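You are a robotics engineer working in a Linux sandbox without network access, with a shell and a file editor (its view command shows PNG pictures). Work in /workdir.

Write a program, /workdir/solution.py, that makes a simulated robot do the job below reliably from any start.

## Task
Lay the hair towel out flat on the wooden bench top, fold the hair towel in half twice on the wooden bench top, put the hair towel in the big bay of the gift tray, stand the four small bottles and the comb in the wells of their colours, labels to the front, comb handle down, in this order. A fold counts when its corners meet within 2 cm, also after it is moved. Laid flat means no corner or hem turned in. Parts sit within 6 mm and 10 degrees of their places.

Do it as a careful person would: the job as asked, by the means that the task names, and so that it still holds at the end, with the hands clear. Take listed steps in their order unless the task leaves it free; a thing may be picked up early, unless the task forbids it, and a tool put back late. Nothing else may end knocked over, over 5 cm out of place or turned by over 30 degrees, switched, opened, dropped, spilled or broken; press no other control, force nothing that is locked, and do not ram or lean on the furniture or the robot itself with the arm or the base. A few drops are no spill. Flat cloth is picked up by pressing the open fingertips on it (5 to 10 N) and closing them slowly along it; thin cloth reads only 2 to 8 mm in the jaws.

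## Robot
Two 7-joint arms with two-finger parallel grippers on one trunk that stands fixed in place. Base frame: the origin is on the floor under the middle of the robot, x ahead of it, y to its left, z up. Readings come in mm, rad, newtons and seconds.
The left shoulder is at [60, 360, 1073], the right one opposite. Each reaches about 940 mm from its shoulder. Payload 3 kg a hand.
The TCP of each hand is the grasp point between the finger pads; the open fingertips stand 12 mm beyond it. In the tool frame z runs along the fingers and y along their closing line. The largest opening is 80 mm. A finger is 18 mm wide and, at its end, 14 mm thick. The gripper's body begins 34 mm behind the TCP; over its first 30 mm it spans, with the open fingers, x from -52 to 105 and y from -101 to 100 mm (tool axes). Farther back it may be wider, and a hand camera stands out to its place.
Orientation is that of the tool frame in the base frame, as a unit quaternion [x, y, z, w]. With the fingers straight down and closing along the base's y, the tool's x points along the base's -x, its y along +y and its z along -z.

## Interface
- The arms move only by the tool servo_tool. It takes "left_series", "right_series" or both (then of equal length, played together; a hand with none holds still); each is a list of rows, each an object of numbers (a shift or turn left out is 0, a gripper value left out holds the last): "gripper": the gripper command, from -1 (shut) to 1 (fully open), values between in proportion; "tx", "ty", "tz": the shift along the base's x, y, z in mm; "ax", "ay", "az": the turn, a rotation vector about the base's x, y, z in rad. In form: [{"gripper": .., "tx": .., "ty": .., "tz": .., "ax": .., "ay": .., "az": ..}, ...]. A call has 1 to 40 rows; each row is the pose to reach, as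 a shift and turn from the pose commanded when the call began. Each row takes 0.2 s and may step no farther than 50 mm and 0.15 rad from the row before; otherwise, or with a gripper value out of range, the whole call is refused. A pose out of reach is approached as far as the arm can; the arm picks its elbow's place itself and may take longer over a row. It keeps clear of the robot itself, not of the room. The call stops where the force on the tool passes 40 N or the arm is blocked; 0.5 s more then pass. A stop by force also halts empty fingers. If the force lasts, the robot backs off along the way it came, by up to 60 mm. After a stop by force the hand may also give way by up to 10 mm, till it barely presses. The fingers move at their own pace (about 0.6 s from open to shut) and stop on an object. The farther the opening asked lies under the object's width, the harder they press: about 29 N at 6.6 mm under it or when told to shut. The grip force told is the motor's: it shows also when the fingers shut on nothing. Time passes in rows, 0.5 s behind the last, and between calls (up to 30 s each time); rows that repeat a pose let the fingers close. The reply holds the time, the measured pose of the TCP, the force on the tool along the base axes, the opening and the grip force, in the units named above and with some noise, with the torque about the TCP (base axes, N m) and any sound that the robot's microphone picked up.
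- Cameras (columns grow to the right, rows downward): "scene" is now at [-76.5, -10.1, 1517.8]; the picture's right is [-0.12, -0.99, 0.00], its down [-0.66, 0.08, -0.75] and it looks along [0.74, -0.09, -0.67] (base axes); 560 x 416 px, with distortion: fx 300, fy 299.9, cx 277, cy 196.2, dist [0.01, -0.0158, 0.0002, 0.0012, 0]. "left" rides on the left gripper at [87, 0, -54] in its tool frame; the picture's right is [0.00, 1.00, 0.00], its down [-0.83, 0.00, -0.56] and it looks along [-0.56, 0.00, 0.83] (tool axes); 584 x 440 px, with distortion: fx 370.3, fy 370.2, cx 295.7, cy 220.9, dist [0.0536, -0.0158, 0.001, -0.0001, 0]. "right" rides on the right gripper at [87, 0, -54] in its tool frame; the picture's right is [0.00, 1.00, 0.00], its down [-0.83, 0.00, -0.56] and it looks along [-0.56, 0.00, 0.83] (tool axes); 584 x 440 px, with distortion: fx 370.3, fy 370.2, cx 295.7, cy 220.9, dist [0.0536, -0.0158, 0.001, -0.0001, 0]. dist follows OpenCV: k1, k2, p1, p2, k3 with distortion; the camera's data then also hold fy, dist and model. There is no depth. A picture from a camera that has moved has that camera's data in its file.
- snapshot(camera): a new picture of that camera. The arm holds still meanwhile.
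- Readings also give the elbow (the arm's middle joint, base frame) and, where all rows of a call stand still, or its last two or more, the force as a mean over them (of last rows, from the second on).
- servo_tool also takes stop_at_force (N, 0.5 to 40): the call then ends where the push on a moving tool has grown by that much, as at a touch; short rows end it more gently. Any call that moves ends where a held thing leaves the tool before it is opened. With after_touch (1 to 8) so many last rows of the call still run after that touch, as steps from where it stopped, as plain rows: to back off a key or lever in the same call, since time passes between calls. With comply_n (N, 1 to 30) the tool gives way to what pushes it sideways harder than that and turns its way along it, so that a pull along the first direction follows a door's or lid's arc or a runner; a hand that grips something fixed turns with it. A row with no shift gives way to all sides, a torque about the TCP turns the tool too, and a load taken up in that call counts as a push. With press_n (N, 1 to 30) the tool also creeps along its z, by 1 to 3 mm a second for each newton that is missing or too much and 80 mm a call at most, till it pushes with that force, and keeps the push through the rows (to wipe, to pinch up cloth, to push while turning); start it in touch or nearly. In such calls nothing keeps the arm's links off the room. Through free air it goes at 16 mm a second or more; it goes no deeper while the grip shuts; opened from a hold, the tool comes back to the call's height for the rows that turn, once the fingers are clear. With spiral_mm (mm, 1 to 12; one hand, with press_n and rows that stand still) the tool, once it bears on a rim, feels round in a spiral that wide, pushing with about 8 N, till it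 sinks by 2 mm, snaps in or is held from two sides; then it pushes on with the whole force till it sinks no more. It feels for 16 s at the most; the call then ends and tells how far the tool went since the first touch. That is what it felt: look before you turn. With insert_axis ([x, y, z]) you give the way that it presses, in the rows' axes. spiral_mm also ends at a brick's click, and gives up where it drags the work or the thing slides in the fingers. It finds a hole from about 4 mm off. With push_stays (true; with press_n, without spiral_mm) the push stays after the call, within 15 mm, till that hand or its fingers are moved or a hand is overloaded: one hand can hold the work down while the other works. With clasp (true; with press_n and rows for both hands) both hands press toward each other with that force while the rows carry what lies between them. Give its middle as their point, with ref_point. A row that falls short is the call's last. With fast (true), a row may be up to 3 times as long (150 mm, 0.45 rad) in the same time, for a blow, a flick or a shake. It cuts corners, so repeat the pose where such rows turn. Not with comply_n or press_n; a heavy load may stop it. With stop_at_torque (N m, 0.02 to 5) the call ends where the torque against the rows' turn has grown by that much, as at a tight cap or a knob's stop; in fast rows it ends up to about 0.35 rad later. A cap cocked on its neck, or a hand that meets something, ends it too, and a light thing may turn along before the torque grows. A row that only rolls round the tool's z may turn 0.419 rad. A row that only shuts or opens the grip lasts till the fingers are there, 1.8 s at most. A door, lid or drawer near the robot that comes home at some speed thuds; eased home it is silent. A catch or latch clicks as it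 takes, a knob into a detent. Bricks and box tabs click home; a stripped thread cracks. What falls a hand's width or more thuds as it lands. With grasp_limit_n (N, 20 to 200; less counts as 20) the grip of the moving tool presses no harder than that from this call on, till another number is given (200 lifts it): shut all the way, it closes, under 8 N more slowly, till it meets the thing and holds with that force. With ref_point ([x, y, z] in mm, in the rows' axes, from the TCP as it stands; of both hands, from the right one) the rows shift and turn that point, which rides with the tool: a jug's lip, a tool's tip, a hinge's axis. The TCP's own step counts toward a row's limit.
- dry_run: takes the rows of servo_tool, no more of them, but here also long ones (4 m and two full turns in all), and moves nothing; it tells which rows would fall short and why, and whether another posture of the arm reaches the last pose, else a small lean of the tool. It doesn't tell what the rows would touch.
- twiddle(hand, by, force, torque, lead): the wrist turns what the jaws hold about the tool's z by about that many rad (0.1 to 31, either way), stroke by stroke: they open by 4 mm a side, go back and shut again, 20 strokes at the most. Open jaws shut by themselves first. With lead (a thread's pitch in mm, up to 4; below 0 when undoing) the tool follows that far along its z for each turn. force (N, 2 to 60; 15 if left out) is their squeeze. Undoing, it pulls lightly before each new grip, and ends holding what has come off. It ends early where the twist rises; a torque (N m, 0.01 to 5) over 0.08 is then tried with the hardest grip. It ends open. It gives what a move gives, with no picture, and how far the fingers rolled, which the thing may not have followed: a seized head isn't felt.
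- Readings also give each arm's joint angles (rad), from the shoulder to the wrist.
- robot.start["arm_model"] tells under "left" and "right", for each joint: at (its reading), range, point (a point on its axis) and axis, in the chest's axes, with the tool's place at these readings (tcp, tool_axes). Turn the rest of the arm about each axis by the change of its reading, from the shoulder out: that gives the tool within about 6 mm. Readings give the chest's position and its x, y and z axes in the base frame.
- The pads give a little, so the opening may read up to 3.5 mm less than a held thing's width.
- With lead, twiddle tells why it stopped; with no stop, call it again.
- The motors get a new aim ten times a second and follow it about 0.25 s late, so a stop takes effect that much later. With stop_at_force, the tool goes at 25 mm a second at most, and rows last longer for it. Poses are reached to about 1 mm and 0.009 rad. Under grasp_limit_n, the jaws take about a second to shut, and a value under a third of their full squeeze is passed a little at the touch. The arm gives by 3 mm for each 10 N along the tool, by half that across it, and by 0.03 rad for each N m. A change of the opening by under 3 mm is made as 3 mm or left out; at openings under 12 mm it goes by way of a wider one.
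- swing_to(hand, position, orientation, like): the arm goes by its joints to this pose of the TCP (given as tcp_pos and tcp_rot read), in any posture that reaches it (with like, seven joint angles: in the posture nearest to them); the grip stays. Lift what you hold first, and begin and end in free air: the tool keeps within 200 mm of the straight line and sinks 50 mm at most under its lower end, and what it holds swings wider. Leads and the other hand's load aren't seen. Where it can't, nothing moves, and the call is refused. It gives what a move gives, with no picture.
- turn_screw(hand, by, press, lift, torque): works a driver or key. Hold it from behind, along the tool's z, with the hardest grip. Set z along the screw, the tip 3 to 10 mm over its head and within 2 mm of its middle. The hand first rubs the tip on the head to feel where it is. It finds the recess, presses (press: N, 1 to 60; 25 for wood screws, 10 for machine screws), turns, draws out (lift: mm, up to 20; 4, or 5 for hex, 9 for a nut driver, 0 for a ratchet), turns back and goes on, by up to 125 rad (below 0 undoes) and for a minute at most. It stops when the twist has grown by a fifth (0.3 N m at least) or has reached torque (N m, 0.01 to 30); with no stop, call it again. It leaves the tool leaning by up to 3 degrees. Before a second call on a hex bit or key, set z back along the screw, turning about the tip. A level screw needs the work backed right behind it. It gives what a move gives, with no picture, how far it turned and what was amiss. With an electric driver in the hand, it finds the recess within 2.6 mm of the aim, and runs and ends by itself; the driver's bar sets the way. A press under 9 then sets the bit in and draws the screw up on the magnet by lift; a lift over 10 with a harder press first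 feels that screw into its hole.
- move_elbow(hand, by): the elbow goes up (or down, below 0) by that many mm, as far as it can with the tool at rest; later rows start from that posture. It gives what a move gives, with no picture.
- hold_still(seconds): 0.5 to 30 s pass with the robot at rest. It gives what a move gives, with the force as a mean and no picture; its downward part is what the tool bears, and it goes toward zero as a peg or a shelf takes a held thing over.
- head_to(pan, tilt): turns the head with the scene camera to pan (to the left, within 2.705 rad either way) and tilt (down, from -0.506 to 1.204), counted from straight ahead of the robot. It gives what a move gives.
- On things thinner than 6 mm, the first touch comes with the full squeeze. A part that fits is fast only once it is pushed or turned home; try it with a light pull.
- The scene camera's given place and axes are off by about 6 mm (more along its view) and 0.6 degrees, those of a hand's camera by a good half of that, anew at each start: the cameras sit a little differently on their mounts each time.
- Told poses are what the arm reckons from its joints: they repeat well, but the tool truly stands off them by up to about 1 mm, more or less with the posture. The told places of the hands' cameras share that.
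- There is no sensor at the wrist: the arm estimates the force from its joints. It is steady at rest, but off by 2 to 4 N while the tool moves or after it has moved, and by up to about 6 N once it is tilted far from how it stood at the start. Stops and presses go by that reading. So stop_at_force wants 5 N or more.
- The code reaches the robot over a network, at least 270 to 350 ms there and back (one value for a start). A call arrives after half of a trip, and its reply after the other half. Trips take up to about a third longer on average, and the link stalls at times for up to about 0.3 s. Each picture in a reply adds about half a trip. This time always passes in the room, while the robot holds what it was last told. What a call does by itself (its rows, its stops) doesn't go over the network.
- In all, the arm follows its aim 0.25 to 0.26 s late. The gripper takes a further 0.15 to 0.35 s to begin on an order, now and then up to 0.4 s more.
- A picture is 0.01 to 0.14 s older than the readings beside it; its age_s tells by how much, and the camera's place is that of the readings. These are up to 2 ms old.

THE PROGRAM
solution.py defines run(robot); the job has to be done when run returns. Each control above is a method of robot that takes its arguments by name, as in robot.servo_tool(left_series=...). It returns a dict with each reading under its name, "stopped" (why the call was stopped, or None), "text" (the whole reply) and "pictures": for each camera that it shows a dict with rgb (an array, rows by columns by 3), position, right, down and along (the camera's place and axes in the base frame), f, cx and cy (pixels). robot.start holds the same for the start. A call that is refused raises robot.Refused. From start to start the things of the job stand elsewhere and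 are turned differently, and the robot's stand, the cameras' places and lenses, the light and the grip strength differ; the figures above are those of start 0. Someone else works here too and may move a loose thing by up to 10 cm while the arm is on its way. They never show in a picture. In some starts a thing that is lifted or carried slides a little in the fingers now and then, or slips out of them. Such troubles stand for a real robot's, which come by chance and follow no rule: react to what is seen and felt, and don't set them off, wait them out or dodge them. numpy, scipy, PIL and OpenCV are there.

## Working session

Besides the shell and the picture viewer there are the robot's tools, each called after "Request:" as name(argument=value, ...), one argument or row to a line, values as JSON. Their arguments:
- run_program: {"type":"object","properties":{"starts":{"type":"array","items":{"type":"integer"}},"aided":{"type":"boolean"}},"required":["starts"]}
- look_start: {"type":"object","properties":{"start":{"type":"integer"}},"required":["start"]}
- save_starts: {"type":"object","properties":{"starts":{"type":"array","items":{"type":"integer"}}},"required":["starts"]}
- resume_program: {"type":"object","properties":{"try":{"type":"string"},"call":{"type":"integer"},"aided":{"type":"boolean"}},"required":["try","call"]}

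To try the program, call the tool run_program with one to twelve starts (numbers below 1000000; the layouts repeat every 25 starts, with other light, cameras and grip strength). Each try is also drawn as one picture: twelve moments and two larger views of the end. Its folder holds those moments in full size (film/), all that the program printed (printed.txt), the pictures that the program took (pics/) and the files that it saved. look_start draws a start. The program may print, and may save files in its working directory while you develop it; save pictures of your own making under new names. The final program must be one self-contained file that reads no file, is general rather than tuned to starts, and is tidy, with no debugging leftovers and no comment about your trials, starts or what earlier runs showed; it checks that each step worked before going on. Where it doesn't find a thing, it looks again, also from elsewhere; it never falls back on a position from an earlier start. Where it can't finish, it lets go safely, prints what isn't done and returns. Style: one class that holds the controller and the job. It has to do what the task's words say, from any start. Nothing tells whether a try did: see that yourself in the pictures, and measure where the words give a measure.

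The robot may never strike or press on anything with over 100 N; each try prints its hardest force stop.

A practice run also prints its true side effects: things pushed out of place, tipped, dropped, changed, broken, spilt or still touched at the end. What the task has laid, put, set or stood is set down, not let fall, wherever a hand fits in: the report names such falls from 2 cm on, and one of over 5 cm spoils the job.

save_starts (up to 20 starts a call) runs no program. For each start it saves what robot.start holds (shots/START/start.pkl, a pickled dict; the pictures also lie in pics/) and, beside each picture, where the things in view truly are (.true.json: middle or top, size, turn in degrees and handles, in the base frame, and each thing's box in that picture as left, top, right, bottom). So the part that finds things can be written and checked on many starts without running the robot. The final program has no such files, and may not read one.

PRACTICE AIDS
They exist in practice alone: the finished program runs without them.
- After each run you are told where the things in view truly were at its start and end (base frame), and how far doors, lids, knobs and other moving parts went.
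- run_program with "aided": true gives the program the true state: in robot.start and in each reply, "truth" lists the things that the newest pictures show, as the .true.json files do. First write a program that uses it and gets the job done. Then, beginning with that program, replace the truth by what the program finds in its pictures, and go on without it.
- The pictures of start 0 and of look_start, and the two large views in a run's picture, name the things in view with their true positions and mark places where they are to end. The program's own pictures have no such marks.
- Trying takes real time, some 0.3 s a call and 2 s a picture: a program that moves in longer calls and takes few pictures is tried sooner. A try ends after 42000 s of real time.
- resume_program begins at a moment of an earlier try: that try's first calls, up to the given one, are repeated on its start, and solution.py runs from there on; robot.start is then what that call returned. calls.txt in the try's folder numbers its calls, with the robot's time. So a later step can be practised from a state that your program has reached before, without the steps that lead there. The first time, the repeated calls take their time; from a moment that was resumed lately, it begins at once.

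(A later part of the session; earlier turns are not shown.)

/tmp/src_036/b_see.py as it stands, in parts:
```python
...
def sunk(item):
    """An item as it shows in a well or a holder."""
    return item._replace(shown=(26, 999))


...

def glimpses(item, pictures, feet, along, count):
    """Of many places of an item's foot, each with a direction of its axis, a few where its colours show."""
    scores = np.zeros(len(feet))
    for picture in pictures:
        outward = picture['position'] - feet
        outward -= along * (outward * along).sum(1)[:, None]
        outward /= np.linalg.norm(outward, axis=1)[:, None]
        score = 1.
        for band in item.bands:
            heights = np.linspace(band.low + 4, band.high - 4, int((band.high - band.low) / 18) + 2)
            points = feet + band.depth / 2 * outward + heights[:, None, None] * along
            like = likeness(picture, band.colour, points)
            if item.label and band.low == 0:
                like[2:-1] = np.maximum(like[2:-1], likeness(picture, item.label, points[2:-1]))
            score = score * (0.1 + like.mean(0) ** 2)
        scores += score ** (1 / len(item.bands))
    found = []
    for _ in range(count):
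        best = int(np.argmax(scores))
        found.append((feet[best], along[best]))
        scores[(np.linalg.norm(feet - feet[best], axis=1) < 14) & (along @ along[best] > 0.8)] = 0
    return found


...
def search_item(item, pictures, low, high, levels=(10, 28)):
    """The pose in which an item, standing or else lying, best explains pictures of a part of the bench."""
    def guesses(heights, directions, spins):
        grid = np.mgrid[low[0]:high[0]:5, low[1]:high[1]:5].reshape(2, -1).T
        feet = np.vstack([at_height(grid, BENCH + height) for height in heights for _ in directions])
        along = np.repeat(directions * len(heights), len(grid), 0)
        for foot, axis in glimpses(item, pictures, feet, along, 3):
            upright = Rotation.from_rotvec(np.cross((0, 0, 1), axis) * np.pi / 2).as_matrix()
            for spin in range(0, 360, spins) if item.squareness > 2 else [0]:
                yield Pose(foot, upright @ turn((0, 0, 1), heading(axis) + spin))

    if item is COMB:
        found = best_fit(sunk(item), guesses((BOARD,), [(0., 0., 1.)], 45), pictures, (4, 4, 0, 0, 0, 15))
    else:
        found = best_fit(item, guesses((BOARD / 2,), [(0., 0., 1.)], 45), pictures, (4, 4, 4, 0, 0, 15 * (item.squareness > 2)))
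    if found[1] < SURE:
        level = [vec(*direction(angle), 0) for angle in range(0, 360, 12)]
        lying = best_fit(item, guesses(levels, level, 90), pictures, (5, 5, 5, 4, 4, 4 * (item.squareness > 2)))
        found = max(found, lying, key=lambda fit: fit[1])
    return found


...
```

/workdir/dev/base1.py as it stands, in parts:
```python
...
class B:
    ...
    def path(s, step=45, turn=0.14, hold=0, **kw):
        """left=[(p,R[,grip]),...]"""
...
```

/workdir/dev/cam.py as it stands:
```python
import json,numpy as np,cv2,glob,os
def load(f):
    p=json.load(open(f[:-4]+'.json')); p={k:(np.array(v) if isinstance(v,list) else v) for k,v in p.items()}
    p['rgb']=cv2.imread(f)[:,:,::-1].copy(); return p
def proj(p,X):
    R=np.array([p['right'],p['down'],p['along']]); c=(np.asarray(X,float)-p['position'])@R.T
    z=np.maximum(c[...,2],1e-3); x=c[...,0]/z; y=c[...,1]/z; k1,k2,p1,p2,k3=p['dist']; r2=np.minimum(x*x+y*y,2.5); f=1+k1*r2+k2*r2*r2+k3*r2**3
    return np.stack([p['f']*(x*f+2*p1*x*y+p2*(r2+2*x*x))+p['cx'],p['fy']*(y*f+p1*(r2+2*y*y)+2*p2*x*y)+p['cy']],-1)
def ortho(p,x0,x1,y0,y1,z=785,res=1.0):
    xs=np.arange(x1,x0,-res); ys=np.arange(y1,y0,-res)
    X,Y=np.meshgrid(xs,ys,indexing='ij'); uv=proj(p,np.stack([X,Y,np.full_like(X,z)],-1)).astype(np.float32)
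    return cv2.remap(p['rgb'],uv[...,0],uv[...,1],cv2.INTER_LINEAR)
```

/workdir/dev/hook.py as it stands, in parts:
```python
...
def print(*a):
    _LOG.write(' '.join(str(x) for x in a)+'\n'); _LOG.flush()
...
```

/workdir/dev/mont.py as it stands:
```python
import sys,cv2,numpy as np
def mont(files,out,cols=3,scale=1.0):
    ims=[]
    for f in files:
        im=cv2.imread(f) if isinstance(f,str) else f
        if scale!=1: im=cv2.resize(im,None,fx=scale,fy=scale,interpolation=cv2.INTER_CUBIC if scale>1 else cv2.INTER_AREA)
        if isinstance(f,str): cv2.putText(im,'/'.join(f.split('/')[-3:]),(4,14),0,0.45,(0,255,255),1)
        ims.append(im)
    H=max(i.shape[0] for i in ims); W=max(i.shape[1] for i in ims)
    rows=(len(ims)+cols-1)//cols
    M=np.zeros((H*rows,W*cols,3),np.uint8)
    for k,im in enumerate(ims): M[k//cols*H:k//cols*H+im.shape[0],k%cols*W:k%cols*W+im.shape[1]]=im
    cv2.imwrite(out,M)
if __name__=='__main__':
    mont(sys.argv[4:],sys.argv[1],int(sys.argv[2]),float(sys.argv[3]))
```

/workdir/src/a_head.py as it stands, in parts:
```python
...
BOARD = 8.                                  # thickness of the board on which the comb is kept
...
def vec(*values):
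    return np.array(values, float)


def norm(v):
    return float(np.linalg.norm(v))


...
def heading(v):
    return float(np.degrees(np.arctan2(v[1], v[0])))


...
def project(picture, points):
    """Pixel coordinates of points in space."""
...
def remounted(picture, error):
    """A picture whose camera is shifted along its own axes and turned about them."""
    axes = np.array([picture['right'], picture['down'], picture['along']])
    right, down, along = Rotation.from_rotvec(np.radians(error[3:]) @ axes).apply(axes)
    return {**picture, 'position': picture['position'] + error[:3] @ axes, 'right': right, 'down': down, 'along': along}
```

```bash
cd /workdir; cat src/d_towel.py src/e_fold.py src/f_bay.py; cat dev/r4.py dev/b3.py dev/sv.py dev/lib.py
```

```text
    # ------------------------------------------------------------ seeing and holding the towel

    def survey(self, hand):
        """A picture of the free part of the bench and the towel's outline in it."""
        for x, y, distance in ((690., 290., 500.), (680., 150., 560.), (680., 400., 560.)):
            yaw = 0. if hand == 'left' else 35.
            self.go({hand: [self.shifted(hand, vec(0, 0, max(0., 950. - self.tcp(hand)[2]))),
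                            self.viewpoint(vec(x, self.lane + y, BENCH), distance, yaw, 5.)]}, rest=1)
            picture = self.picture(hand)
            ring = towel_outline(picture, (FRONT - 90, self.lane - 260), (970, self.lane + 720))
            if ring is not None:
                return picture, ring
        raise Setback('the towel is not to be seen')

    def close_up(self, hand, corner):
        """The corner as the hand that hovers over it sees it."""
        picture = self.picture(hand)
        ring = towel_outline(picture, corner.tip - 110, corner.tip + 110)
        if ring is not None:
            for seen in towel_corners(picture, ring):
                if norm(seen.tip - corner.tip) < 18 and seen.into @ corner.into > 0.85 and seen.flaw < 12:
                    return seen
            seen = point_towards(ring, -corner.into, corner.tip)
            if norm(seen.tip - corner.tip) < 44 and seen.into @ corner.into > 0.5:
                return seen
        raise Setback('the corner is not where it was')

    @staticmethod
    def corner_pinch(hand, corner):
        """Fingers on either side of a corner's middle line, both tips level; None if out of reach."""
        at = vec(*(corner.tip + INSET * corner.into), BENCH + 24)
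        yaw = wrap(heading(corner.into), MID_YAW[hand])
        if abs(yaw - MID_YAW[hand]) > 125:
            yaw = wrap(yaw, MID_YAW[hand], 180.)
        tilt = least_tilt(hand, at, yaw, corner.into, 14)
        return None if tilt is None or at[0] < FRONT + 12 else Pinch(Aim(at, yaw, tilt, 52.), corner.into, UPRIGHT)

    @staticmethod
    def hem_pinch(hand, corner):
        """Next to a near corner, one finger stands on the cloth and the other pushes the hem up to it."""
        angle = wrap(heading(corner.into) + SIDE[hand] * 45)
        across, yaw = direction(angle), angle - SIDE[hand] * 90
        at = vec(*(corner.tip + 14 * across + HEM_INSET * direction(yaw)), BENCH + 20)
        usable = abs(angle) < 45 and at[0] > FRONT + 24 and in_reach(hand, at, tool_axes(yaw, 3 * across))
        return Pinch(Aim(at, yaw, 3 * across, 44.), across, across) if usable else None

    def take(self, corners, plan):
        """Looks closely at each hand's corner and pinches the cloth as `plan` has it; returns the corners."""
        pinches = {hand: plan(hand, corner) for hand, corner in corners.items()}
        if None in pinches.values():
            raise Setback('the corner is out of reach')
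        self.go({hand: Aim(vec(*pinch.aim.at[:2], BENCH + 110), pinch.aim.yaw, None, 80.)
                 for hand, pinch in pinches.items()}, rest=1)
        corners = {hand: self.close_up(hand, corner) for hand, corner in corners.items()}
        for hand, corner in corners.items():
            pinch = plan(hand, corner) or pinches[hand]
            pinches[hand] = pinch._replace(aim=pinch.aim._replace(yaw=wrap(pinch.aim.yaw, self.yaw(hand), 180.)))
        self.pinch(pinches)
        return corners

    def pinch(self, pinches):
        """Presses the open fingertips on the cloth, shuts them slowly along it and lifts it a little."""
        self.go({hand: [aim._replace(at=aim.at + (0, 0, 40)), aim] for hand, (aim, _, _) in pinches.items()})
        series = {}
        for hand, (aim, cloth, drift) in pinches.items():
            gaps = [aim.gap] * 5 + list(np.linspace(aim.gap, 14., int((aim.gap - 14) / 7) + 1)[1:]) + [0.] * 4
            series[f'{hand}_series'] = [{'gripper': gap / 40. - 1, 'tx': drift[0] * (aim.gap - gap) / 2,
                                         'ty': drift[1] * (aim.gap - gap) / 2} for gap in gaps]
            self.cloth[hand] = wrap(heading(cloth) - aim.yaw)
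        if self.call('servo_tool', **series, press_n=7., grasp_limit_n=60.)['stopped']:
            self.call('servo_tool', **{key: [{'gripper': -1.}] * 4 for key in series}, press_n=7.)
        self.go({hand: self.shifted(hand, vec(*(12 * pinch.cloth), 45)) for hand, pinch in pinches.items()}, step=25.)
        self.check_hold(*pinches)

    def check_hold(self, *hands):
        for hand in hands:
            if not 1.2 < self.gap(hand) < 12.5:
                raise Setback(f'the {hand} hand has no hold on the cloth')

    def trailing(self, hand, angle):
        """The yaw at which the held cloth leaves the fingers in a given direction."""
        yaw = wrap(angle - self.cloth[hand], MID_YAW[hand])
        return float(np.clip(yaw, MID_YAW[hand] - 135, MID_YAW[hand] + 135))

    def let_go(self, *hands):
        """Opens the fingers and lifts them off, away from the cloth, so that its edge unrolls outward."""
        away = {hand: -direction(self.yaw(hand) + self.cloth.pop(hand)) for hand in hands}
        self.go({hand: [self.shifted(hand, vec(0, 0, 0), 44.)] * 5
                 + [Aim(self.tcp(hand) + vec(*(reach * away[hand]), rise)) for reach, rise in ((15, 5), (28, 25), (28, 90))]
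                 for hand in hands})

    def put_down(self):
        """Lays whatever cloth is still held on the free part of the bench, and clears the view."""
        self.cloth = {hand: angle for hand, angle in self.cloth.items() if self.gap(hand) > 1.2}
        if self.cloth:
            half = min(norm(self.tcp('left') - self.tcp('right')) / 2, 150.)
            if len(self.cloth) == 1:
                self.park(*set(HANDS) - set(self.cloth))
                half = 20.
            self.move({hand: [Aim(vec(x, self.lane + 270 + SIDE[hand] * half, z), -SIDE[hand] * 60.)
                              for x, z in ((570., 1150.), (760., 830.))] for hand in self.cloth}, step=30.)
            self.let_go(*self.cloth)
        self.park('right')

    # ------------------------------------------------------------ laying the towel out

    def fetch(self, ring):
        """Lifts the towel off the tray, by a point well inside its outline and clear of the tray's walls."""
        grid = np.mgrid[FRONT + 20:860:8, ring[:, 1].min():ring[:, 1].max():8].reshape(2, -1).T
        walls = placed(self.tray, tray_edges()[:, 0])[:, :2]
        at = max(grid, key=lambda at: min(cv2.pointPolygonTest(ring[::5].astype(np.float32), tuple(at), True),
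                                          np.linalg.norm(walls - at, axis=1).min() - 25))
        self.park('left')
        self.go({'right': Aim(vec(*at, CLEAR + 50), 0., None, 52.)})
        self.go({'right': Aim(vec(*at, BENCH + 90))})
        self.move({'right': Aim(vec(*at, BENCH + 20))}, step=5., stop_at_force=5.)
        self.pinch({'right': Pinch(Aim(self.tcp('right'), 0., self.tilt('right'), 52.), UPRIGHT, UPRIGHT)})
        self.go({'right': Aim(vec(640., at[1], 1250.))}, step=30.)

    def drag_out(self, hand):
        """Hangs the towel from one hand and draws it out along the bench, its lowest point last."""
        def place(x, along, z):
            return vec(x, self.lane + 310 + SIDE[hand] * along, z)

        yaw = self.trailing(hand, -SIDE[hand] * 90.)
        here = self.tcp(hand)
        self.go({hand: [Aim(vec(*(here + place(640, -100, 0))[:2] / 2, 1120.)), Aim(place(610, -240, 1300), yaw)]},
                step=35., rest=3)
        self.go({hand: [Aim(place(*p)) for p in ((615, -210, 1268), (630, -100, 1215), (655, 50, 1090),
                                                 (680, 190, 940), (690, 270, 850))]}, step=30.)
        self.check_hold(hand)

    def drape(self, middle, span, end, slant=None):
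        """Spreads the towel between the hands, hangs it before the bench and draws it up over the edge.

        With a slant, the cloth leaves the hands that far turned and `span` is only the most it may give.
        """
        def pair(x, half, z):
            return {hand: Aim(vec(x, middle + SIDE[hand] * half, z),
                              self.trailing(hand, -SIDE[hand] * slant) if slant else -SIDE[hand] * 90.) for hand in HANDS}

        half = span / 2
        if slant:
            half = min(span, norm((self.tcp('left') - self.tcp('right'))[:2]) + 20) / 2 - 25
            self.go(pair(600., half, 1110.), step=35.)
            self.move(pair(600., span / 2 + 15, 1110.), step=10., stop_at_force=5.)
            half = (self.tcp('left')[1] - self.tcp('right')[1]) / 2 - 6
        else:
            self.go(pair(600., half - 5, 1110.), step=35.)
        self.check_hold(*HANDS)
        self.go(pair(470., half, 1090.), step=30., rest=3)
        way = [pair(x, half, z) for x, z in ((470., 960.), (560., 920.), (end - 90, 850.), (end, 822. if slant else 806.))]
        self.go({hand: [aims[hand] for aims in way] for hand in HANDS}, step=30.)
        self.check_hold(*HANDS)

    def flat_corners(self, picture, ring):
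        """The near and the far corners, by hand, if the towel lies flat and squarely where it can be folded."""
        corners = [corner for corner in towel_corners(picture, ring) if corner.flaw < 8][:4]
        if len(corners) < 4 or area(ring) < 0.95 * LONG * SHORT:
            return None
        corners.sort(key=lambda corner: corner.tip[0])
        near, far = (dict(zip(HANDS, sorted(corners[k:k + 2], key=lambda corner: -corner.tip[1]))) for k in (0, 2))
        misfit = [norm(far[hand].tip - near[hand].tip) - SHORT for hand in HANDS]
        misfit += [norm(ends['left'].tip - ends['right'].tip) - LONG for ends in (near, far)]
        misfit += [0.7 * (norm(far['left'].tip - near['right'].tip) - norm(far['right'].tip - near['left'].tip))]
        placed = (all(self.hem_pinch(hand, near[hand]) and far[hand].tip[0] < 880 for hand in HANDS)
                  and abs(far['right'].tip[1] - self.towel_right()) < 35)
        return (near, far) if placed and max(map(abs, misfit)) < 15 else None

    def near_hem(self, ring, corners):
        """The two ends of a long hem that lies bare and flat on the robot's side, or None."""
        for ends in combinations([corner for corner in corners if corner.flaw < 5], 2):
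            right, left = sorted(ends, key=lambda corner: corner.tip[1])
            if bare_hem(ring, right, left) and self.hem_pinch('left', left) and self.hem_pinch('right', right):
                return {'left': left, 'right': right}
        return None

    def top_hem(self, picture, corners, held=None):
        """The two ends of a long hem that lies on top of the rest and that the hands can pinch, or None."""
        hems = []
        for first, other in permutations(corners + ([held] if held else []), 2):
            hem = other.tip - first.tip
            right, left = (first, other) if hem[1] > 0 else (other, first)
            if (first.flaw < 8 and 0.45 < first.into @ unit(hem) < 0.9 and other.into @ hem < 0
                    and -45 < norm(hem) - LONG < 30 and abs(hem[1]) > 260
                    and self.corner_pinch('left', left) and (right is held or self.corner_pinch('right', right))
                    and hem_clarity(picture, first.tip, other.tip) > 0.05):
                hems.append((right is not held, first.flaw + min(other.flaw, 20), len(hems), left, right))
        return dict(zip(HANDS, min(hems)[3:])) if hems else None

    def towel_right(self):
        """y of the flat towel's right edge: clear of the tray, and in reach of the left hand."""
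        return max(self.lane + 35., -60.)

    def lay_roughly(self, ends):
        self.take(ends, self.corner_pinch)
        self.drape(self.towel_right() + LONG / 2, LONG - 1.4 * INSET, FRONT + SHORT - 15, 135.)
        self.let_go(*HANDS)

    def lay_neatly(self, ends):
        self.take(ends, self.hem_pinch)
        self.drape(self.towel_right() + LONG / 2, LONG - 2 * HEM_INSET, FRONT + SHORT - 3)
        self.cloth = {hand: -SIDE[hand] * 90. for hand in HANDS}
        self.let_go(*HANDS)

    def open_by_diagonal(self, corner):
        """From one corner, finds the opposite one and lays the towel doubled between the two."""
        self.take({'left': corner}, self.corner_pinch)
        self.drag_out('left')
        picture, ring = self.survey('right')
        held = self.tcp('left')[:2]
        ring_right = ring[ring[:, 1] < held[1]]
        free = ring_right[np.argmax(np.linalg.norm(ring_right - held, axis=1))] if len(ring_right) else held
        if norm(free - held) < 410:
            self.let_go('left')
            return
        self.take({'right': point_towards(ring, unit(free - held))}, self.corner_pinch)
        self.drape(self.lane + 290., np.hypot(LONG, SHORT) - 2 * INSET, 790., 90.)
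        self.let_go('left')
        picture, ring = self.survey('left')
        into = direction(self.yaw('right') + self.cloth['right'])
        held = Corner(self.tcp('right')[:2] - INSET * into, into, 0., np.inf)
        corners = [corner for corner in towel_corners(picture, ring) if norm(corner.tip - held.tip) > 150]
        ends = self.top_hem(picture, corners, held)
        if ends and ends['right'] is held:
            self.lay_roughly({'left': ends['left']})
        else:
            self.let_go('right')

    def lay_flat(self):
        """Works on the towel until it lies flat; returns its near and its far corners."""
        failed = []
        for _ in range(14):
            ends = None
            try:
                self.put_down()
                picture, ring = self.survey('left')
                if flat := self.flat_corners(picture, ring):
                    return flat
                corners = towel_corners(picture, ring) + [point_towards(ring, direction(a)) for a in (135., 90., 180., -90.)]
                corners = [corner for corner in corners if sum(norm(corner.tip - tip) < 25 for tip in failed) < 2
                           and (corner.tip + INSET * corner.into)[1] > self.lane + 42]
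                if ring[:, 1].mean() < self.lane + 40:
                    self.fetch(ring)
                elif ends := self.near_hem(ring, corners):
                    self.lay_neatly(ends)
                elif ends := self.top_hem(picture, corners):
                    self.lay_roughly(ends)
                else:
                    corners = [corner for corner in corners if self.corner_pinch('left', corner)]
                    if not corners:
                        failed.clear()
                        raise Setback('no corner of the towel is in reach')
                    ends = {'left': min(corners, key=lambda corner: min(corner.flaw, 30) + corner.tip[0] / 40)}
                    self.open_by_diagonal(ends['left'])
                    failed.clear()
            except Setback as setback:
                print(f'Laying the towel out: {setback}.')
                failed += [corner.tip for corner in (ends or {}).values()]
        raise Setback('the towel could not be laid flat')

    # ------------------------------------------------------------ folding

    def turn_over(self, ends, onward, height, release):
        """Carries the held edge over in an arch until the rear fingertip pins it at each hand's aim.

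        That finger stays put while the other opens, so the edge unrolls from a known place.
        """
        ways, opening = {}, {}
        for hand, end in ends.items():
            tilt = least_tilt(hand, end.at + vec(*(20 * onward), 10), end.yaw)
            if tilt is None:
                raise Setback('the fold is out of reach')
            tilt = tilt + max(0., 5. - tilt @ onward) * onward
            axes = tool_axes(end.yaw, tilt)
            spread = axes[:, 1] * np.sign(axes[:2, 1] @ onward)
            start, goal = self.tcp(hand), end.at - 12 * axes[:, 2] + 2 * spread + (0, 0, 8 * spread[2] + 5 * abs(axes[2, 0]))
            ways[hand] = [Aim(start + (goal - start) * (1 - np.cos(np.pi * part)) / 2 + (0, 0, height * np.sin(np.pi * part)),
                              self.yaw(hand) + (end.yaw - self.yaw(hand)) * part,
                              self.tilt(hand) + (tilt - self.tilt(hand)) * min(1., 1.3 * part))
                          for part in np.linspace(0, 1, 9)[1:]]
            opening[hand] = [Aim(goal + spread * out + (0, 0, rise), end.yaw, tilt, gap) for gap, out, rise in release]
            opening[hand].append(Aim(goal + spread * 20 + (0, 0, 70)))
        self.go(ways, step=30., rest=1)
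        self.check_hold(*ends)
        self.cloth.clear()
        self.go(opening)

    def fold_once(self, near, far):
        """Lays the near hem on the far one; returns the outer far corner at each end of the strip."""
        self.go({hand: Aim(vec(*(corner.tip + 30 * corner.into), BENCH + 130), -SIDE[hand] * 90., None, 80.)
                 for hand, corner in far.items()}, rest=1)
        far = {hand: self.close_up(hand, corner) for hand, corner in far.items()}
        if max(corner.flaw for corner in far.values()) > 8:
            raise Setback('a far corner does not lie flat')
        self.take(near, self.hem_pinch)
        along = unit(far['left'].tip - far['right'].tip)
        across = right_of(along)
        middle = (far['left'].tip + far['right'].tip) / 2
        self.turn_over({hand: Aim(vec(*(middle - 42 * across + (SIDE[hand] * (LONG / 2 - HEM_INSET) - STAGGER) * along),
                                      BENCH + 8), heading(across) - SIDE[hand] * 90) for hand in HANDS}, across, 70., HEM_RELEASE)

        self.go({hand: Aim(vec(*(far[hand].tip - 70 * across - SIDE[hand] * 20 * along), BENCH + 150), -SIDE[hand] * 90., None, 80.)
                 for hand in HANDS}, rest=1)
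        tips = {}
        for hand in HANDS:
            outward = SIDE[hand] * along
            ring = towel_outline(self.picture(hand), far[hand].tip - (220, 120), far[hand].tip + (80, 120), BENCH + 8)
            if ring is None:
                raise Setback('the folded towel is not where it was')
            end = box_round(ring[ring @ outward > (ring @ outward).max() - 70], along)
            tips[hand] = end.middle + end.length / 2 * outward + end.width / 2 * across
            print('END', hand, _f(end), _f(tips[hand] - far[hand].tip))
        return tips

    def fold_twice(self, tips):
        """Lays the left end of the strip on its right end; returns where the packet should now be."""
        along = unit(tips['left'] - tips['right'])
        across = right_of(along)
        grip = Aim(vec(*(tips['left'] - 17 * along - 63 * across), BENCH + 25), heading(across), -5 * along, 46.)
        self.go({'left': grip._replace(at=grip.at + (0, 0, 80)), 'right': self.parking('right')})
        self.pinch({'left': Pinch(grip, -along, -along)})
        end = tips['right'] + (42 + STAGGER) * along - 63 * across
        self.turn_over({'left': Aim(vec(*end, BENCH + 16), heading(across))}, -along, 115., END_RELEASE)
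        return Box(tips['right'] + LONG / 4 * along - SHORT / 4 * across, along, LONG / 2, SHORT / 2)

    # ------------------------------------------------------------ laying the towel in the tray

    def find_packet(self, guess, floor=BENCH):
        """The twice folded towel, seen from its open end: the rectangle round it, and what is wrong with its folds."""
        self.park('left')
        picture = self.look_at(vec(*(guess.middle - 30 * guess.along), floor + 18), 340., heading(guess.along), 5.)
        ring = towel_outline(picture, guess.middle - 240, guess.middle + 240, floor + 14)
        if ring is None:
            raise Setback('the folded towel is not where it was')
        angle = wrap(cv2.minAreaRect(ring.astype(np.float32))[2], heading(guess.along), 90.)
        packet = box_round(ring, direction(angle))
        if abs(packet.length - 212) > 22 or abs(packet.width - 158) > 22:
            raise Setback('the towel is not folded evenly')
        return packet, None

    def slide(self, hand, packet, middle, angle, height):
        """Rests the open fingertips on the folded towel and slides it to a place and a heading."""
        swing = angle - heading(packet.along)
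        places = packet.middle + np.arange(0, 60, 3)[:, None] * unit(SHOULDER[hand][:2] - packet.middle)
        start = next((at for at in at_height(places, height) if in_reach(hand, at, FINGERS_DOWN)), None)
        if start is None:
            raise Setback('the folded towel is out of reach')
        end = vec(*middle, height) + turn((0, 0, 1), swing) @ (start - vec(*packet.middle, height))
        self.park(*set(HANDS) - {hand})
        self.go({hand: [Aim(start + (0, 0, 70), -swing / 2, None, 70.), Aim(start + (0, 0, 14), tilt=UPRIGHT)]})
        self.go({hand: [Aim(start, tilt=UPRIGHT)] * 2 + [Aim((start + end) / 2, swing / 2, UPRIGHT), Aim(end, tilt=UPRIGHT)]},
                step=12., swing=5., rest=1)
        self.go({hand: [self.shifted(hand, vec(0, 0, 15)), self.shifted(hand, vec(0, 0, 90))]})
        return packet._replace(middle=middle, along=direction(angle))

    def bring_to_edge(self, packet):
        """Turns the folded towel's open end to the robot and draws it out over the bench's edge."""
        for attempt in range(4):
            middle = vec(FRONT - OVERHANG + packet.length / 2, np.clip(packet.middle[1], self.lane + 170, self.lane + 300))
            packet, _ = self.find_packet(self.slide('left', packet, middle, 0., BENCH + 27.5 - attempt))
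            if abs(packet.middle[0] - packet.length / 2 - FRONT + OVERHANG) < 9 and abs(heading(packet.along)) < 7:
                return packet
        raise Setback('the folded towel does not follow the fingers')

    def lay_in_bay(self, packet):
        """Grips all four layers of the overhanging end, and lays the towel in the bay, its spine first."""
        y = packet.middle[1] - 22
        tilt = vec(48., 0.)
        grip = Aim(vec(FRONT - 5, y, BENCH + 12) - 12 * tool_axes(90., tilt)[:, 2], 90., tilt, 80.)
        self.go({'right': [Aim(vec(FRONT - 55, y, 920.), 90., UPRIGHT, 80.)]
                 + [grip._replace(at=grip.at + shift) for shift in ((-50, 0, 40), (-45, 0, 0), (0, 0, 0))]}, step=30., rest=1)
        self.call('servo_tool', right_series=[{'gripper': -1.}] * 2, grasp_limit_n=60.)
        self.cloth['right'] = -90.
        self.check_hold('right')

        # The towel trails from the hand all the way: pushed, its layers would buckle and shift.
        yaw = heading(self.tray.axes[:, 0])
        end = BAY[0] + FRONT - packet.middle[0] - 2
        way = [Aim(placed(self.tray, vec(end + x, -15, z)), 90 + yaw, 20 * direction(yaw))
               for x, z in ((212, 245), (165, 190), (95, 140), (37, 90), (0, 42), (-10, 48), (-24, 120))]
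        self.go({'right': [grip._replace(at=grip.at + (5, 0, 50), gap=None), Aim(vec(570., y, 950.), 90., vec(20., 0.)),
                           Aim(vec(650., y, 1030.), 90., UPRIGHT), way[0]._replace(tilt=None)]}, step=35., rest=2)
        self.check_hold('right')
        self.go({'right': way[1:5]}, step=25., rest=1)
        self.cloth.clear()
        self.go({'right': [way[4]._replace(gap=24.)] * 4 + [way[5]._replace(gap=36.)] * 3 + [way[6]._replace(tilt=UPRIGHT)]}, step=20.)
        return packet._replace(middle=placed(self.tray, BAY)[:2], along=direction(yaw))

    def settle_in_bay(self, packet):
        """Brings the folded towel to the middle of the bay; tells what is wrong with its folds."""
        middle, angle = placed(self.tray, BAY)[:2], heading(self.tray.axes[:, 0])
        for attempt in range(3):
            packet, fault = self.find_packet(packet, BENCH + BAY[2])
            if attempt == 2 or (norm(packet.middle - middle) < 6 and abs(heading(packet.along) - angle) < 5):
                return fault
            packet = self.slide('right', packet, middle, angle, BENCH + BAY[2] + 27.5 - attempt)
def rel(j):
    c=np.array(j.seen['hair towel']['own_corners']); return max(norm(p[:2]-q[:2]) for p in c for q in c)
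def run(robot):
    j=Dev(robot)
    for t in robot.start.get('truth',[]): j.seen[t['name']]=t
    j.glance_at_tray(); j.calibrate('right'); j.measure_tray(); j.park('right'); j.calibrate('left')
    for k in range(3):
        r=''
        try:
            t0=j.state['t']; f=j.lay_flat(); r+='lay %.0fs'%(j.state['t']-t0)
            p,_=j.find_packet(j.fold_twice(j.fold_once(*f))); r+=' fold %.0f'%rel(j)
            p=j.bring_to_edge(p); r+=' edge %.0f'%rel(j)
            p=j.lay_in_bay(p); r+=' laid %.0f %s'%(rel(j),(np.array(j.seen['hair towel']['centre'])-placed(j.tray,BAY))[:2].astype(int))
            j.settle_in_bay(p); r+=' end %.0f %s'%(rel(j),(np.array(j.seen['hair towel']['centre'])-placed(j.tray,BAY))[:2].astype(int))
        except Setback as e: r+=' FAILED %s'%e
        print('RES n%d'%j.n,r)
    j.dump(); j.put_down()
def run(robot):
    j=Dev(robot)
    for t in robot.start.get('truth',[]): j.seen[t['name']]=t
    if not j.restore():
        j.glance_at_tray(); print('rough',_f(j.tray.at))
        j.calibrate('right'); j.measure_tray()
    print('tray',_f(j.tray.at),_f(heading(j.tray.axes[:,0])),'mount',j.mount['right'].tolist(),'cast',j.cast['right'])
    try: j.stand_items()
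    finally: j.dump()
    j.park('right')
import sys; sys.path.insert(0,'/workdir/dev')
from lib import *
NAMES={'shampoo':'mini shampoo','conditioner':'mini conditioner','serum':'hair serum'}
def truth0(k):
    T={}
    for f in glob.glob('/workdir/shots/%d/pics/*.true.json'%(k%25)):
        t=json.load(open(f))
        for x in (t if isinstance(t,list) else t['things']): T[x['name']]=x
    return T
def pairs(pat):
    for d in sorted(glob.glob('/workdir/runs/'+pat)):
        H=pickle.load(open(d+'/states.pkl','rb')); st=H[-1][2]
        fs=sorted(glob.glob(d+'/pics/*_right.png')); P=[json.load(open(f[:-4]+'.json')) for f in fs]
        k=0
        for i in range(len(fs)-1):
            a,b=P[i],P[i+1]
            if abs(a['position'][2]-1263)<8 and abs(b['position'][2]-1166)<8 and abs(a['position'][1]-st['tray'][0][1]+270)<15:
                ps=[remounted({**load(f),'cast':st['cast']['right']},st['mount']['right']) for f in fs[i:i+2]]
                y=st['tray'][0][1]-270
                yield d.split('/')[-1],k,ps,(FRONT-10,y-230),(900,y+165),truth0(int(d.split('start')[1])); k+=1
if __name__=='__main__':
    ims=[]
    for n,k,ps,lo,hi,T in pairs('035*'):
        if k: continue
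        pose,m=search_item(COMB,ps,lo,hi); t=T['comb']
        print(n,k,pose.at-(*t['centre'][:2],788),pose.axes[:,2],'%.0f %.2f'%(heading(pose.axes[:,0]),m),t['yaw'],'true merit %.2f'%best_fit(sunk(COMB),[standing((*t['centre'][:2],788),t['yaw']+a) for a in (90,270)],ps,(4,4,0,0,0,5))[1])
        for p in ps:
            u,v=project(p,vec(*t['centre'])).astype(int); c=p['rgb'][max(v-80,0):v+70,max(u-90,0):u+90,::-1]
            ims.append(cv2.resize(c,None,fx=2,fy=2,interpolation=cv2.INTER_CUBIC))
    mont(ims,'/tmp/m.png',4)
import glob,json,sys,pickle
sys.path.insert(0,'/workdir/dev')
for _f in sorted(glob.glob('/workdir/src/[a-y]_*.py'))[:0]: pass
exec(''.join(open(f).read() for f in sorted(glob.glob('/workdir/src/[a-y]_*.py'))))
from cam import load,ortho
from mont import mont
np.set_printoptions(precision=1,suppress=True,linewidth=200)
import os
def picof(d,n):
    calls=[l.split() for l in open(d+'/calls.txt') if l[0].isdigit()]
    snaps=[int(c[0]) for c in calls if 'snapshot' in c]
    files=sorted((f for f in glob.glob(d+'/pics/*.png') if not os.path.basename(f).startswith('000')),key=lambda f:int(os.path.basename(f).split('_')[0]))
    return files[snaps.index(n)-len(snaps)]
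```

```bash
cd /workdir; python3 - <<'E'
import re
s=open('src/b_see.py').read()
s=s.replace("""            heights = np.linspace(band.low + 4, band.high - 4, int((band.high - band.low) / 18) + 2)
""","""            low = max(band.low, item.shown[0])
            heights = np.linspace(low + 4, band.high - 4, int((band.high - low) / 18) + 2)
""")
s=s.replace("""    def guesses(heights, directions, spins):
        grid = np.mgrid[low[0]:high[0]:5, low[1]:high[1]:5].reshape(2, -1).T
""","""    def guesses(item, heights, directions, spins, count):
        grid = np.mgrid[low[0]:high[0]:4, low[1]:high[1]:4].reshape(2, -1).T
""")
s=s.replace("glimpses(item, pictures, feet, along, 3)","glimpses(item, pictures, feet, along, count)")
s=s.replace("guesses((BOARD,), [(0., 0., 1.)], 45)","guesses(sunk(item), (BOARD,), [(0., 0., 1.)], 45, 10)")
s=s.replace("guesses((BOARD / 2,), [(0., 0., 1.)], 45)","guesses(item, (BOARD / 2,), [(0., 0., 1.)], 45, 3)")
s=s.replace("guesses(levels, level, 90)","guesses(item, levels, level, 90, 4)")
open('src/b_see.py','w').write(s)
E
time python3 dev/sv.py
```

```text
035_start101 0 [-0.2  4.8  0. ] [0. 0. 1.] -180 0.50 -90.0 true merit 0.51
035_start108 0 [-1.   4.5  0. ] [0. 0. 1.] 179 0.53 -90.0 true merit 0.49
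035_start110 0 [0.2 5.1 0. ] [0. 0. 1.] 179 0.55 -90.0 true merit 0.55
035_start112 0 [-1.   5.2  0. ] [0. 0. 1.] 179 0.53 -90.0 true merit 0.50
035_start116 0 [0.7 4.7 0. ] [0. 0. 1.] -178 0.54 -90.0 true merit 0.51
035_start119 0 [-0.1  4.1  0. ] [0. 0. 1.] -180 0.53 -88.0 true merit 0.54
035_start120 0 [-0.4  4.5  0. ] [0. 0. 1.] -177 0.46 -90.0 true merit 0.45
035_start122 0 [-1.3  5.2  0. ] [0. 0. 1.] -180 0.47 -90.0 true merit 0.47
real	0m12.063s
user	0m10.741s
sys	0m1.514s
```

```bash
cd /workdir; cut -c1-200 runs/035_start122/log.txt | grep -v '^  search\|^  free' | head -90
```

```text
rough [720.0, -344.0, 780.0]
#13 t31 measure_tray [] -> None | w 79.9 79.9 | 
tray [703.6, -339.9, 780.0] 0.50 mount [-4.414313664092008, 2.70936922593082, 0.856577363470906, 0.0025308244252872786, 0.34514000963916736, -0.41166725964460343] cast (np.float32(0.0631937), np.float
  inspect hair oil [650.5, -646.6, 793.0] [0.5, -57.3, 1.5] 0.29 0.50 20.10 81.00 | T [651.0, -688.0] z778.0 y180.0 t90
PLAN hair oil 57.95 18 [-0.6, 3.7, 79.1] [[651.2, -725.6, 798.8] -87.53 [4.3, 36.1] None] [[664.3, -143.1, 859.1] 135.00 [-37.1, 37.1] None]
  hover hair oil [-0.2, 0.0, 0.7] 0.01 | T [695.0, -741.0] z774.0 y-155.0 t90
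#23 t56 transfer  -> !! the hair oil is not where it was | w 79.9 31.9 | 
Standing the things in their wells: the hair oil is not where it was.
  not kept hair oil [0.8, -0.0, -1.2] 0.00
   #29 right hand out of reach, approached as far as the arm can: row 5 (row 5: the arm is stretched; short by 25.0 mm and 0.052 rad)
Standing the things in their wells: the right hand fell short of [ 671. -854.  971.].
   #34 right hand out of reach, approached as far as the arm can: row 5 (row 5: the arm is stretched; short by 25.0 mm and 0.052 rad)
Standing the things in their wells: the right hand fell short of [ 671. -854.  971.].
   #39 right hand out of reach, approached as far as the arm can: row 5 (row 5: the arm is stretched; short by 26.0 mm and 0.052 rad)
Standing the things in their wells: the right hand fell short of [ 671. -854.  971.].
   #44 right hand out of reach, approached as far as the arm can: row 5 (row 5: the arm is stretched; short by 24.0 mm and 0.052 rad)
Standing the things in their wells: the right hand fell short of [ 671. -854.  971.].
   #49 right hand out of reach, approached as far as the arm can: row 5 (row 5: the arm is stretched; short by 26.0 mm and 0.052 rad)
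Standing the things in their wells: the right hand fell short of [ 671. -854.  971.].
   #54 right hand out of reach, approached as far as the arm can: row 5 (row 5: the arm is stretched; short by 25.0 mm and 0.052 rad)
Standing the things in their wells: the right hand fell short of [ 671. -854.  971.].
   #59 right hand out of reach, approached as far as the arm can: row 5 (row 5: the arm is stretched; short by 25.0 mm and 0.052 rad)
Standing the things in their wells: the right hand fell short of [ 671. -854.  971.].
   #64 right hand out of reach, approached as far as the arm can: row 5 (row 5: the arm is stretched; short by 25.0 mm and 0.052 rad)
Standing the things in their wells: the right hand fell short of [ 671. -854.  971.].
   #69 right hand out of reach, approached as far as the arm can: row 5 (row 5: the arm is stretched; short by 25.0 mm and 0.052 rad)
Standing the things in their wells: the right hand fell short of [ 671. -854.  971.].
```

```bash
cd /workdir; cut -c1-200 runs/035_start112/log.txt | grep -v '^  free' | sed -n 1,200p | tail -95
```

```text
rough [720.0, -140.0, 780.0]
#13 t30 measure_tray [] -> None | w 80.1 80.1 | 
tray [703.5, -139.7, 780.0] 0.06 mount [-2.647591967277959, -2.41222666558032, 2.342066803370617, -0.2713690524330236, -0.09367105329287365, 0.0477211952727194] cast (np.float32(0.027756326), np.float
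  search serum [567.2, -414.0, 788.5] [0.0, 0.0, 1.0] 0.00 0.44
  search hair oil [614.9, -284.3, 788.5] [0.0, 0.0, 1.0] 0.00 0.36
  search shampoo [720.4, -357.3, 778.5] [0.0, 0.0, 1.0] 128.81 0.55
  search conditioner [627.0, -394.6, 788.4] [0.0, 0.0, 1.0] 166.14 0.66
  search comb [567.9, -353.3, 788.0] [0.0, 0.0, 1.0] 173.38 0.47
  inspect hair oil [615.3, -284.7, 788.0] [0.0, 0.0, 57.3] -16.00 0.40 10.06 -16.00 | T [616.0, -285.0] z788.0 y165.0 t0
PLAN hair oil 5.00 28 [0.0, 0.0, 55.0] [[615.3, -284.7, 843.0] -61.00 [7.3, -13.1] None] [[832.3, -156.6, 839.0] -44.94 [10.6, -10.6] None]
  hover hair oil [-0.1, -1.1, 0.0] 0.38 | T [616.0, -285.0] z788.0 y165.0 t0
  shut 27.30 28 24.40 [-0.4, 0.3, 0.3]
  held hair oil [0.5, -0.5, 0.0] [-0.8, 0.6, -0.0] 0.46 [832.5, -156.9, 818.9] | T [833.0, -157.0] z818.0 y-179.0 t0
  tray [-0.5, -0.2, 0.0] 0.61 [831.9, -156.8, 784.0]
  down  [-0.3, 0.0, 1.1] [0.20 0.70 2.70]
#32 t73 transfer  -> None | w 80.1 40.3 | 
  inspect hair oil [833.1, -155.4, 784.0] [-1.5, -0.6, 57.3] 0.06 0.53 9.80 0.00 | T [832.0, -156.0] z784.0 y-179.0 t0
  inspect shampoo [720.3, -358.6, 780.0] [0.0, 0.0, 57.3] 128.56 0.60 0.00 0 | T [721.0, -359.0] z780.0 y-141.0 t0
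PLAN shampoo 48.67 23.00 [0.0, 0.0, 78.0] [[720.3, -358.6, 858.0] 38.56 [-5.9, -4.7] None] [[662.4, 59.8, 858.0] 150.00 [6.5, -3.8] None]
  hover shampoo [0.2, -0.8, 0.0] 0.48 | T [721.0, -359.0] z780.0 y-141.0 t0
  shut 23.10 23.00 24.50 [-0.3, 0.3, 0.7]
   #50 stopped stopped in row 5 (right hand): the held thing left the tool; the commanded pose is now the measured one
#50 t108 transfer  -> !! stopped in row 5 (right hand): the held thing left the tool; | w 80.1 0.0 | 
Standing the things in their wells: stopped in row 5 (right hand): the held thing left the tool; the commanded pose is now the measured one.
  not kept shampoo [7.7, 5.3, 0.0] 0.56
  search shampoo [728.3, -352.9, 779.2] [0.0, 0.0, 1.0] 127.13 0.55
  inspect shampoo [728.9, -354.3, 780.0] [0.0, 0.0, 57.3] 126.96 0.59 0.00 0 | T [730.0, -355.0] z780.0 y-142.0 t0
PLAN shampoo 48.45 23.00 [0.0, 0.0, 78.0] [[728.9, -354.3, 858.0] 36.96 [-6.0, -4.5] None] [[662.4, 59.8, 858.0] 150.00 [6.5, -3.8] None]
  hover shampoo [-0.0, -0.8, 0.0] 0.49 | T [730.0, -355.0] z780.0 y-142.0 t0
  shut 23.10 23.00 24.00 [0.1, -0.3, 0.1]
   #64 stopped stopped in row 7 (right hand): the held thing left the tool; the commanded pose is now the measured one
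#64 t136 transfer  -> !! stopped in row 7 (right hand): the held thing left the tool; | w 80.1 0.0 | 
Standing the things in their wells: stopped in row 7 (right hand): the held thing left the tool; the commanded pose is now the measured one.
  not kept shampoo [-10.3, 0.5, 0.0] 0.00
  search shampoo [750.6, -356.6, 790.8] [0.7, 0.7, -0.0] -46.89 0.57
  inspect conditioner [627.3, -394.7, 788.0] [0.0, 0.0, 57.3] 166.56 0.74 0.00 0 | T [628.0, -395.0] z788.0 y-105.0 t0
PLAN conditioner 20.62 23.00 [0.0, 0.0, 86.0] [[627.3, -394.7, 874.0] 76.56 [7.0, 29.2] None] [[831.7, -112.8, 870.0] 90.16 [-0.1, 30.0] None]
  hover conditioner [0.2, 0.0, 0.0] 0.69 | T [628.0, -395.0] z788.0 y-105.0 t0
  shut 22.70 23.00 24.10 [-0.1, -0.1, 0.5]
  held conditioner [-0.3, -1.7, 0.0] [0.1, -0.5, -0.0] 0.40 [831.8, -113.0, 819.3] | T [832.0, -113.0] z819.0 y-91.0 t0
  tray [0.7, 1.3, 0.0] 0.30 [832.4, -111.6, 784.0]
  down  [0.4, 0.6, 0.9] [0.30 1.00 -0.70]
#83 t176 transfer  -> None | w 80.1 35.6 | 
  inspect conditioner [835.0, -108.3, 784.0] [-1.4, -0.8, 57.3] -177.97 0.67 0.00 0 | T [834.0, -109.0] z784.0 y-91.0 t0
  inspect serum [567.3, -414.5, 788.0] [0.0, 0.0, 57.3] -90.00 0.53 15.01 -90.00 | T [568.0, -415.0] z788.0 y-90.0 t0
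PLAN serum 11.24 18 [0.0, 0.0, 85.0] [[567.3, -414.5, 873.0] 45.00 [5.3, 5.3] None] [[832.9, -190.4, 869.0] -44.67 [5.3, -5.3] None]
  hover serum [0.9, 0.4, 0.0] 0.39 | T [568.0, -415.0] z788.0 y-90.0 t0
  shut 17.40 18 23.90 [-0.4, -0.5, -0.3]
  held serum [0.3, -1.2, -0.0] [-0.1, 0.6, -0.0] 0.47 [832.8, -190.3, 819.9] | T [833.0, -190.0] z820.0 y-179.0 t0
  tray [0.0, 1.4, 0.0] 0.55 [832.9, -189.0, 784.0]
  down  [0.6, 0.4, 0.4] [1.10 2.20 -0.90]
#107 t224 transfer  -> None | w 80.1 30.4 | 
  inspect serum [833.8, -186.9, 784.0] [-1.0, -0.3, 57.3] -179.67 0.67 12.04 -2.00 | T [833.0, -187.0] z784.0 y-179.0 t0
  inspect comb [568.3, -355.1, 788.0] [-0.4, 0.1, 57.3] 178.93 0.66 0.00 0 | T [568.0, -358.0] z788.0 y-90.0 t0
PLAN comb 5.36 6.00 [0.0, -5.0, 112.0] [[567.6, -349.9, 900.0] 88.96 [0.5, 7.4] None] [[838.2, -223.2, 896.0] 0.47 [7.5, 0.1] None]
  hover comb [0.3, -1.3, 0.0] 0.41 | T [568.0, -358.0] z788.0 y-90.0 t0
  shut 5.90 6.00 24.30 [0.0, 0.1, 0.7]
  held comb [0.9, 0.0, -0.0] [-0.0, 0.1, 0.0] 0.57 [832.7, -222.6, 819.8] | T [829.0, -223.0] z820.0 y180.0 t0
  tray [-0.3, 1.0, 0.0] 0.60 [832.9, -222.3, 784.0]
  down  [0.1, -0.2, -0.3] [-1.00 0.10 1.10]
#131 t270 transfer  -> None | w 80.1 18.9 | 
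  inspect comb [832.3, -222.5, 784.0] [0.1, 0.2, 57.3] 89.90 0.60 0.00 0 | T [830.0, -222.0] z784.0 y-180.0 t0
```

```bash
cd /workdir; python3 - <<'E'
import json,glob
t=json.load(open(sorted(glob.glob('shots/0/pics/*scene*.true.json'))[0]))
for x in (t if isinstance(t,list) else t['things']): print(json.dumps(x)[:420])
E
for k in $(seq 0 24); do python3 - $k <<'E'
import sys,json,glob
k=sys.argv[1]; T={}
for f in glob.glob('/workdir/shots/%s/pics/*.true.json'%k):
    t=json.load(open(f))
    for x in (t if isinstance(t,list) else t['things']): T[x['name']]=x
print(k,' | '.join('%s %s y%s t%s'%(n[-7:],[int(v) for v in T[n]['centre'][:2]],T[n].get('yaw'),T[n].get('tilt')) for n in ('gift tray','hair oil','hair serum','mini shampoo','mini conditioner') if n in T))
E
done
```

```text
{"name": "hair towel", "centre": [697.0, -17.0, 808.0], "corners": [[745.0, -96.0, 787.0], [828.0, -23.0, 794.0], [643.0, 95.0, 783.0], [578.0, -14.0, 783.0]], "top_z": 867.0, "own_corners": [[811.0, -5.0, 783.0], [679.0, -41.0, 783.0], [643.0, 95.0, 783.0], [702.0, -101.0, 783.0]], "lies_open": 0.21, "box": [223, 179, 279, 233]}
{"name": "wooden bench top", "top": [770.0, -250.0, 780.0], "size": [1480.0, 490.0], "yaw": -90.0}
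{"name": "big bay of the gift tray", "top": [667.0, -340.0, 784.0], "size": [202.0, 252.0], "yaw": -90.0}
{"name": "mini shampoo", "centre": [574.0, -681.0, 833.0], "size": [37.0, 23.0, 106.0], "yaw": 14.0, "tilt": 0, "foot_top_z": [780.0, 886.0], "box": [447, 192, 470, 222]}
{"name": "mini conditioner", "centre": [628.0, -595.0, 841.0], "size": [37.0, 23.0, 106.0], "yaw": -105.0, "tilt": 0, "foot_top_z": [788.0, 894.0], "box": [416, 182, 438, 209]}
{"name": "hair oil", "centre": [719.0, -581.0, 821.0], "size": [28.0, 28.0, 83.0], "yaw": 129.0, "tilt": 0, "foot_top_z": [780.0, 863.0], "box": [402, 174, 415, 194]}
{"name": "hair serum", "centre": [568.0, -615.0, 833.0], "size": [20.0, 20.0, 91.0], "yaw": -90.0, "tilt": 0, "foot_top_z": [788.0, 879.0], "box": [433, 198, 448, 222]}
{"name": "comb", "centre": [568.0, -559.0, 855.0], "size": [25.0, 6.0, 135.0], "yaw": -90.0, "tilt": 0, "foot_top_z": [788.0, 923.0], "box": [417, 189, 437, 217]}
0 air oil [719, -581] y129.0 t0 | r serum [568, -615] y-90.0 t0 | shampoo [574, -681] y14.0 t0 | itioner [628, -595] y-105.0 t0
1 ft tray [705, -240] y-90.0 t0 | air oil [564, -625] y27.0 t0 | r serum [568, -515] y-90.0 t0 | shampoo [754, -407] y34.0 t0 | itioner [628, -495] y-105.0 t0
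2 air oil [697, -386] y-82.0 t0 | r serum [568, -515] y-90.0 t0 | shampoo [696, -483] y106.0 t0 | itioner [628, -495] y-105.0 t0
3 ft tray [705, -140] y-90.0 t0 | air oil [562, -492] y-17.0 t0 | r serum [568, -415] y-90.0 t0 | shampoo [725, -377] y123.0 t0 | itioner [628, -395] y-105.0 t0
4 air oil [757, -491] y128.0 t0 | r serum [564, -511] y-88.0 t0 | shampoo [574, -400] y-165.0 t0 | itioner [623, -489] y-103.0 t0
5 ft tray [705, -240] y-90.0 t0 | air oil [742, -487] y82.0 t0 | r serum [568, -515] y-90.0 t0 | shampoo [661, -626] y-119.0 t0 | itioner [628, -495] y-105.0 t0
6 ft tray [705, -240] y-90.0 t0 | air oil [636, -614] y7.0 t0 | r serum [568, -515] y-90.0 t0 | shampoo [692, -577] y156.0 t0 | itioner [628, -495] y-105.0 t0
7 air oil [734, -442] y-175.0 t0 | r serum [564, -512] y-90.0 t0 | shampoo [641, -613] y2.0 t90 | itioner [624, -493] y-105.0 t0
8 ft tray [705, -240] y-90.0 t0 | air oil [589, -618] y5.0 t0 | r serum [568, -515] y-90.0 t0 | shampoo [715, -447] y54.0 t0 | itioner [628, -495] y-105.0 t0
9 ft tray [705, -290] y-90.0 t0 | air oil [697, -524] y74.0 t0 | r serum [568, -565] y-90.0 t0 | shampoo [757, -608] y-112.0 t0 | itioner [628, -545] y-105.0 t0
10 ft tray [705, -240] y-90.0 t0 | air oil [744, -498] y-136.0 t0 | r serum [568, -515] y-90.0 t0 | shampoo [642, -385] y-7.0 t0 | itioner [628, -495] y-105.0 t0
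11 ft tray [705, -340] y-90.0 t0 | air oil [749, -615] y132.0 t0 | r serum [568, -615] y-90.0 t0 | shampoo [538, -685] y69.0 t0 | itioner [628, -595] y-105.0 t0
12 ft tray [705, -140] y-90.0 t0 | air oil [616, -285] y165.0 t0 | r serum [568, -415] y-90.0 t0 | shampoo [721, -360] y-141.0 t0 | itioner [628, -395] y-105.0 t0
13 ft tray [705, -240] y-90.0 t0 | air oil [604, -593] y-2.0 t0 | r serum [568, -515] y-90.0 t0 | shampoo [763, -448] y-107.0 t0 | itioner [628, -495] y-105.0 t0
14 air oil [658, -494] y-117.0 t0 | r serum [568, -615] y-90.0 t0 | shampoo [583, -699] y94.0 t0 | itioner [628, -595] y-105.0 t0
15 ft tray [705, -240] y-90.0 t0 | air oil [722, -413] y44.0 t0 | r serum [568, -515] y-90.0 t0 | shampoo [621, -594] y-147.0 t0 | itioner [628, -495] y-105.0 t0
16 air oil [706, -656] y38.0 t0 | r serum [568, -615] y-90.0 t0 | shampoo [530, -692] y-96.0 t0 | itioner [628, -595] y-105.0 t0
17 ft tray [705, -240] y-90.0 t0 | air oil [652, -669] y50.0 t0 | r serum [568, -515] y-90.0 t0 | shampoo [731, -458] y-55.0 t0 | itioner [628, -495] y-105.0 t0
18 air oil [735, -446] y-96.0 t0 | r serum [568, -565] y-90.0 t0 | shampoo [606, -461] y112.0 t0 | itioner [628, -545] y-105.0 t0
19 air oil [743, -385] y-7.0 t0 | r serum [565, -460] y-88.0 t0 | shampoo [731, -465] y-166.0 t0 | itioner [625, -438] y-103.0 t0
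20 ft tray [705, -240] y-90.0 t0 | air oil [587, -391] y60.0 t0 | r serum [568, -515] y-90.0 t0 | shampoo [646, -390] y-140.0 t0 | itioner [628, -495] y-105.0 t0
21 ft tray [705, -240] y-90.0 t0 | air oil [593, -609] y-153.0 t0 | r serum [561, -511] y-92.0 t0 | shampoo [739, -452] y20.0 t0 | itioner [622, -493] y-107.0 t0
22 air oil [651, -688] y180.0 t90 | r serum [568, -615] y-90.0 t0 | shampoo [747, -607] y-76.0 t0 | itioner [628, -595] y-105.0 t0
23 ft tray [705, -240] y-90.0 t0 | air oil [760, -583] y-172.0 t0 | r serum [562, -512] y-90.0 t0 | shampoo [742, -423] y19.0 t0 | itioner [622, -491] y-105.0 t0
24 air oil [728, -403] y-63.0 t0 | r serum [568, -515] y-90.0 t0 | shampoo [707, -552] y12.0 t0 | itioner [628, -495] y-105.0 t0
```

```bash
cd /workdir; cat > /tmp/u.py <<'E'
import sys; sys.path.insert(0,'/workdir/dev')
from lib import *
d='/workdir/runs/035_start112'
H=pickle.load(open(d+'/states.pkl','rb')); st=H[-1][2]
ims=[]
for name,at in (('serum0',(567.3,-414.5,830)),('oil0',(615.3,-284.7,830)),('serum1',(833.8,-187,830)),('oil1',(833,-155.4,830))):
    c=[]
    for f in sorted(glob.glob(d+'/pics/*_right.png'))[1:]:
        p=remounted(load(f),st['mount']['right']); u,v=project(p,vec(*at))
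        if abs(u-295)<25 and abs(v-220)<25 and norm(p['position']-at)<280: c.append((f,p,int(u),int(v)))
    for f,p,u,v in c[:2]:
        im=cv2.resize(p['rgb'][v-60:v+60,u-50:u+50,::-1],None,fx=4,fy=4,interpolation=cv2.INTER_CUBIC).copy()
        cv2.putText(im,'%s cam from %.0f'%(name,heading(p['position']-at)),(5,20),0,0.7,(255,255,255),2); ims.append(im)
mont(ims,'/tmp/m.png',4)
E
python3 /tmp/u.py
```

```text
(no output)
```

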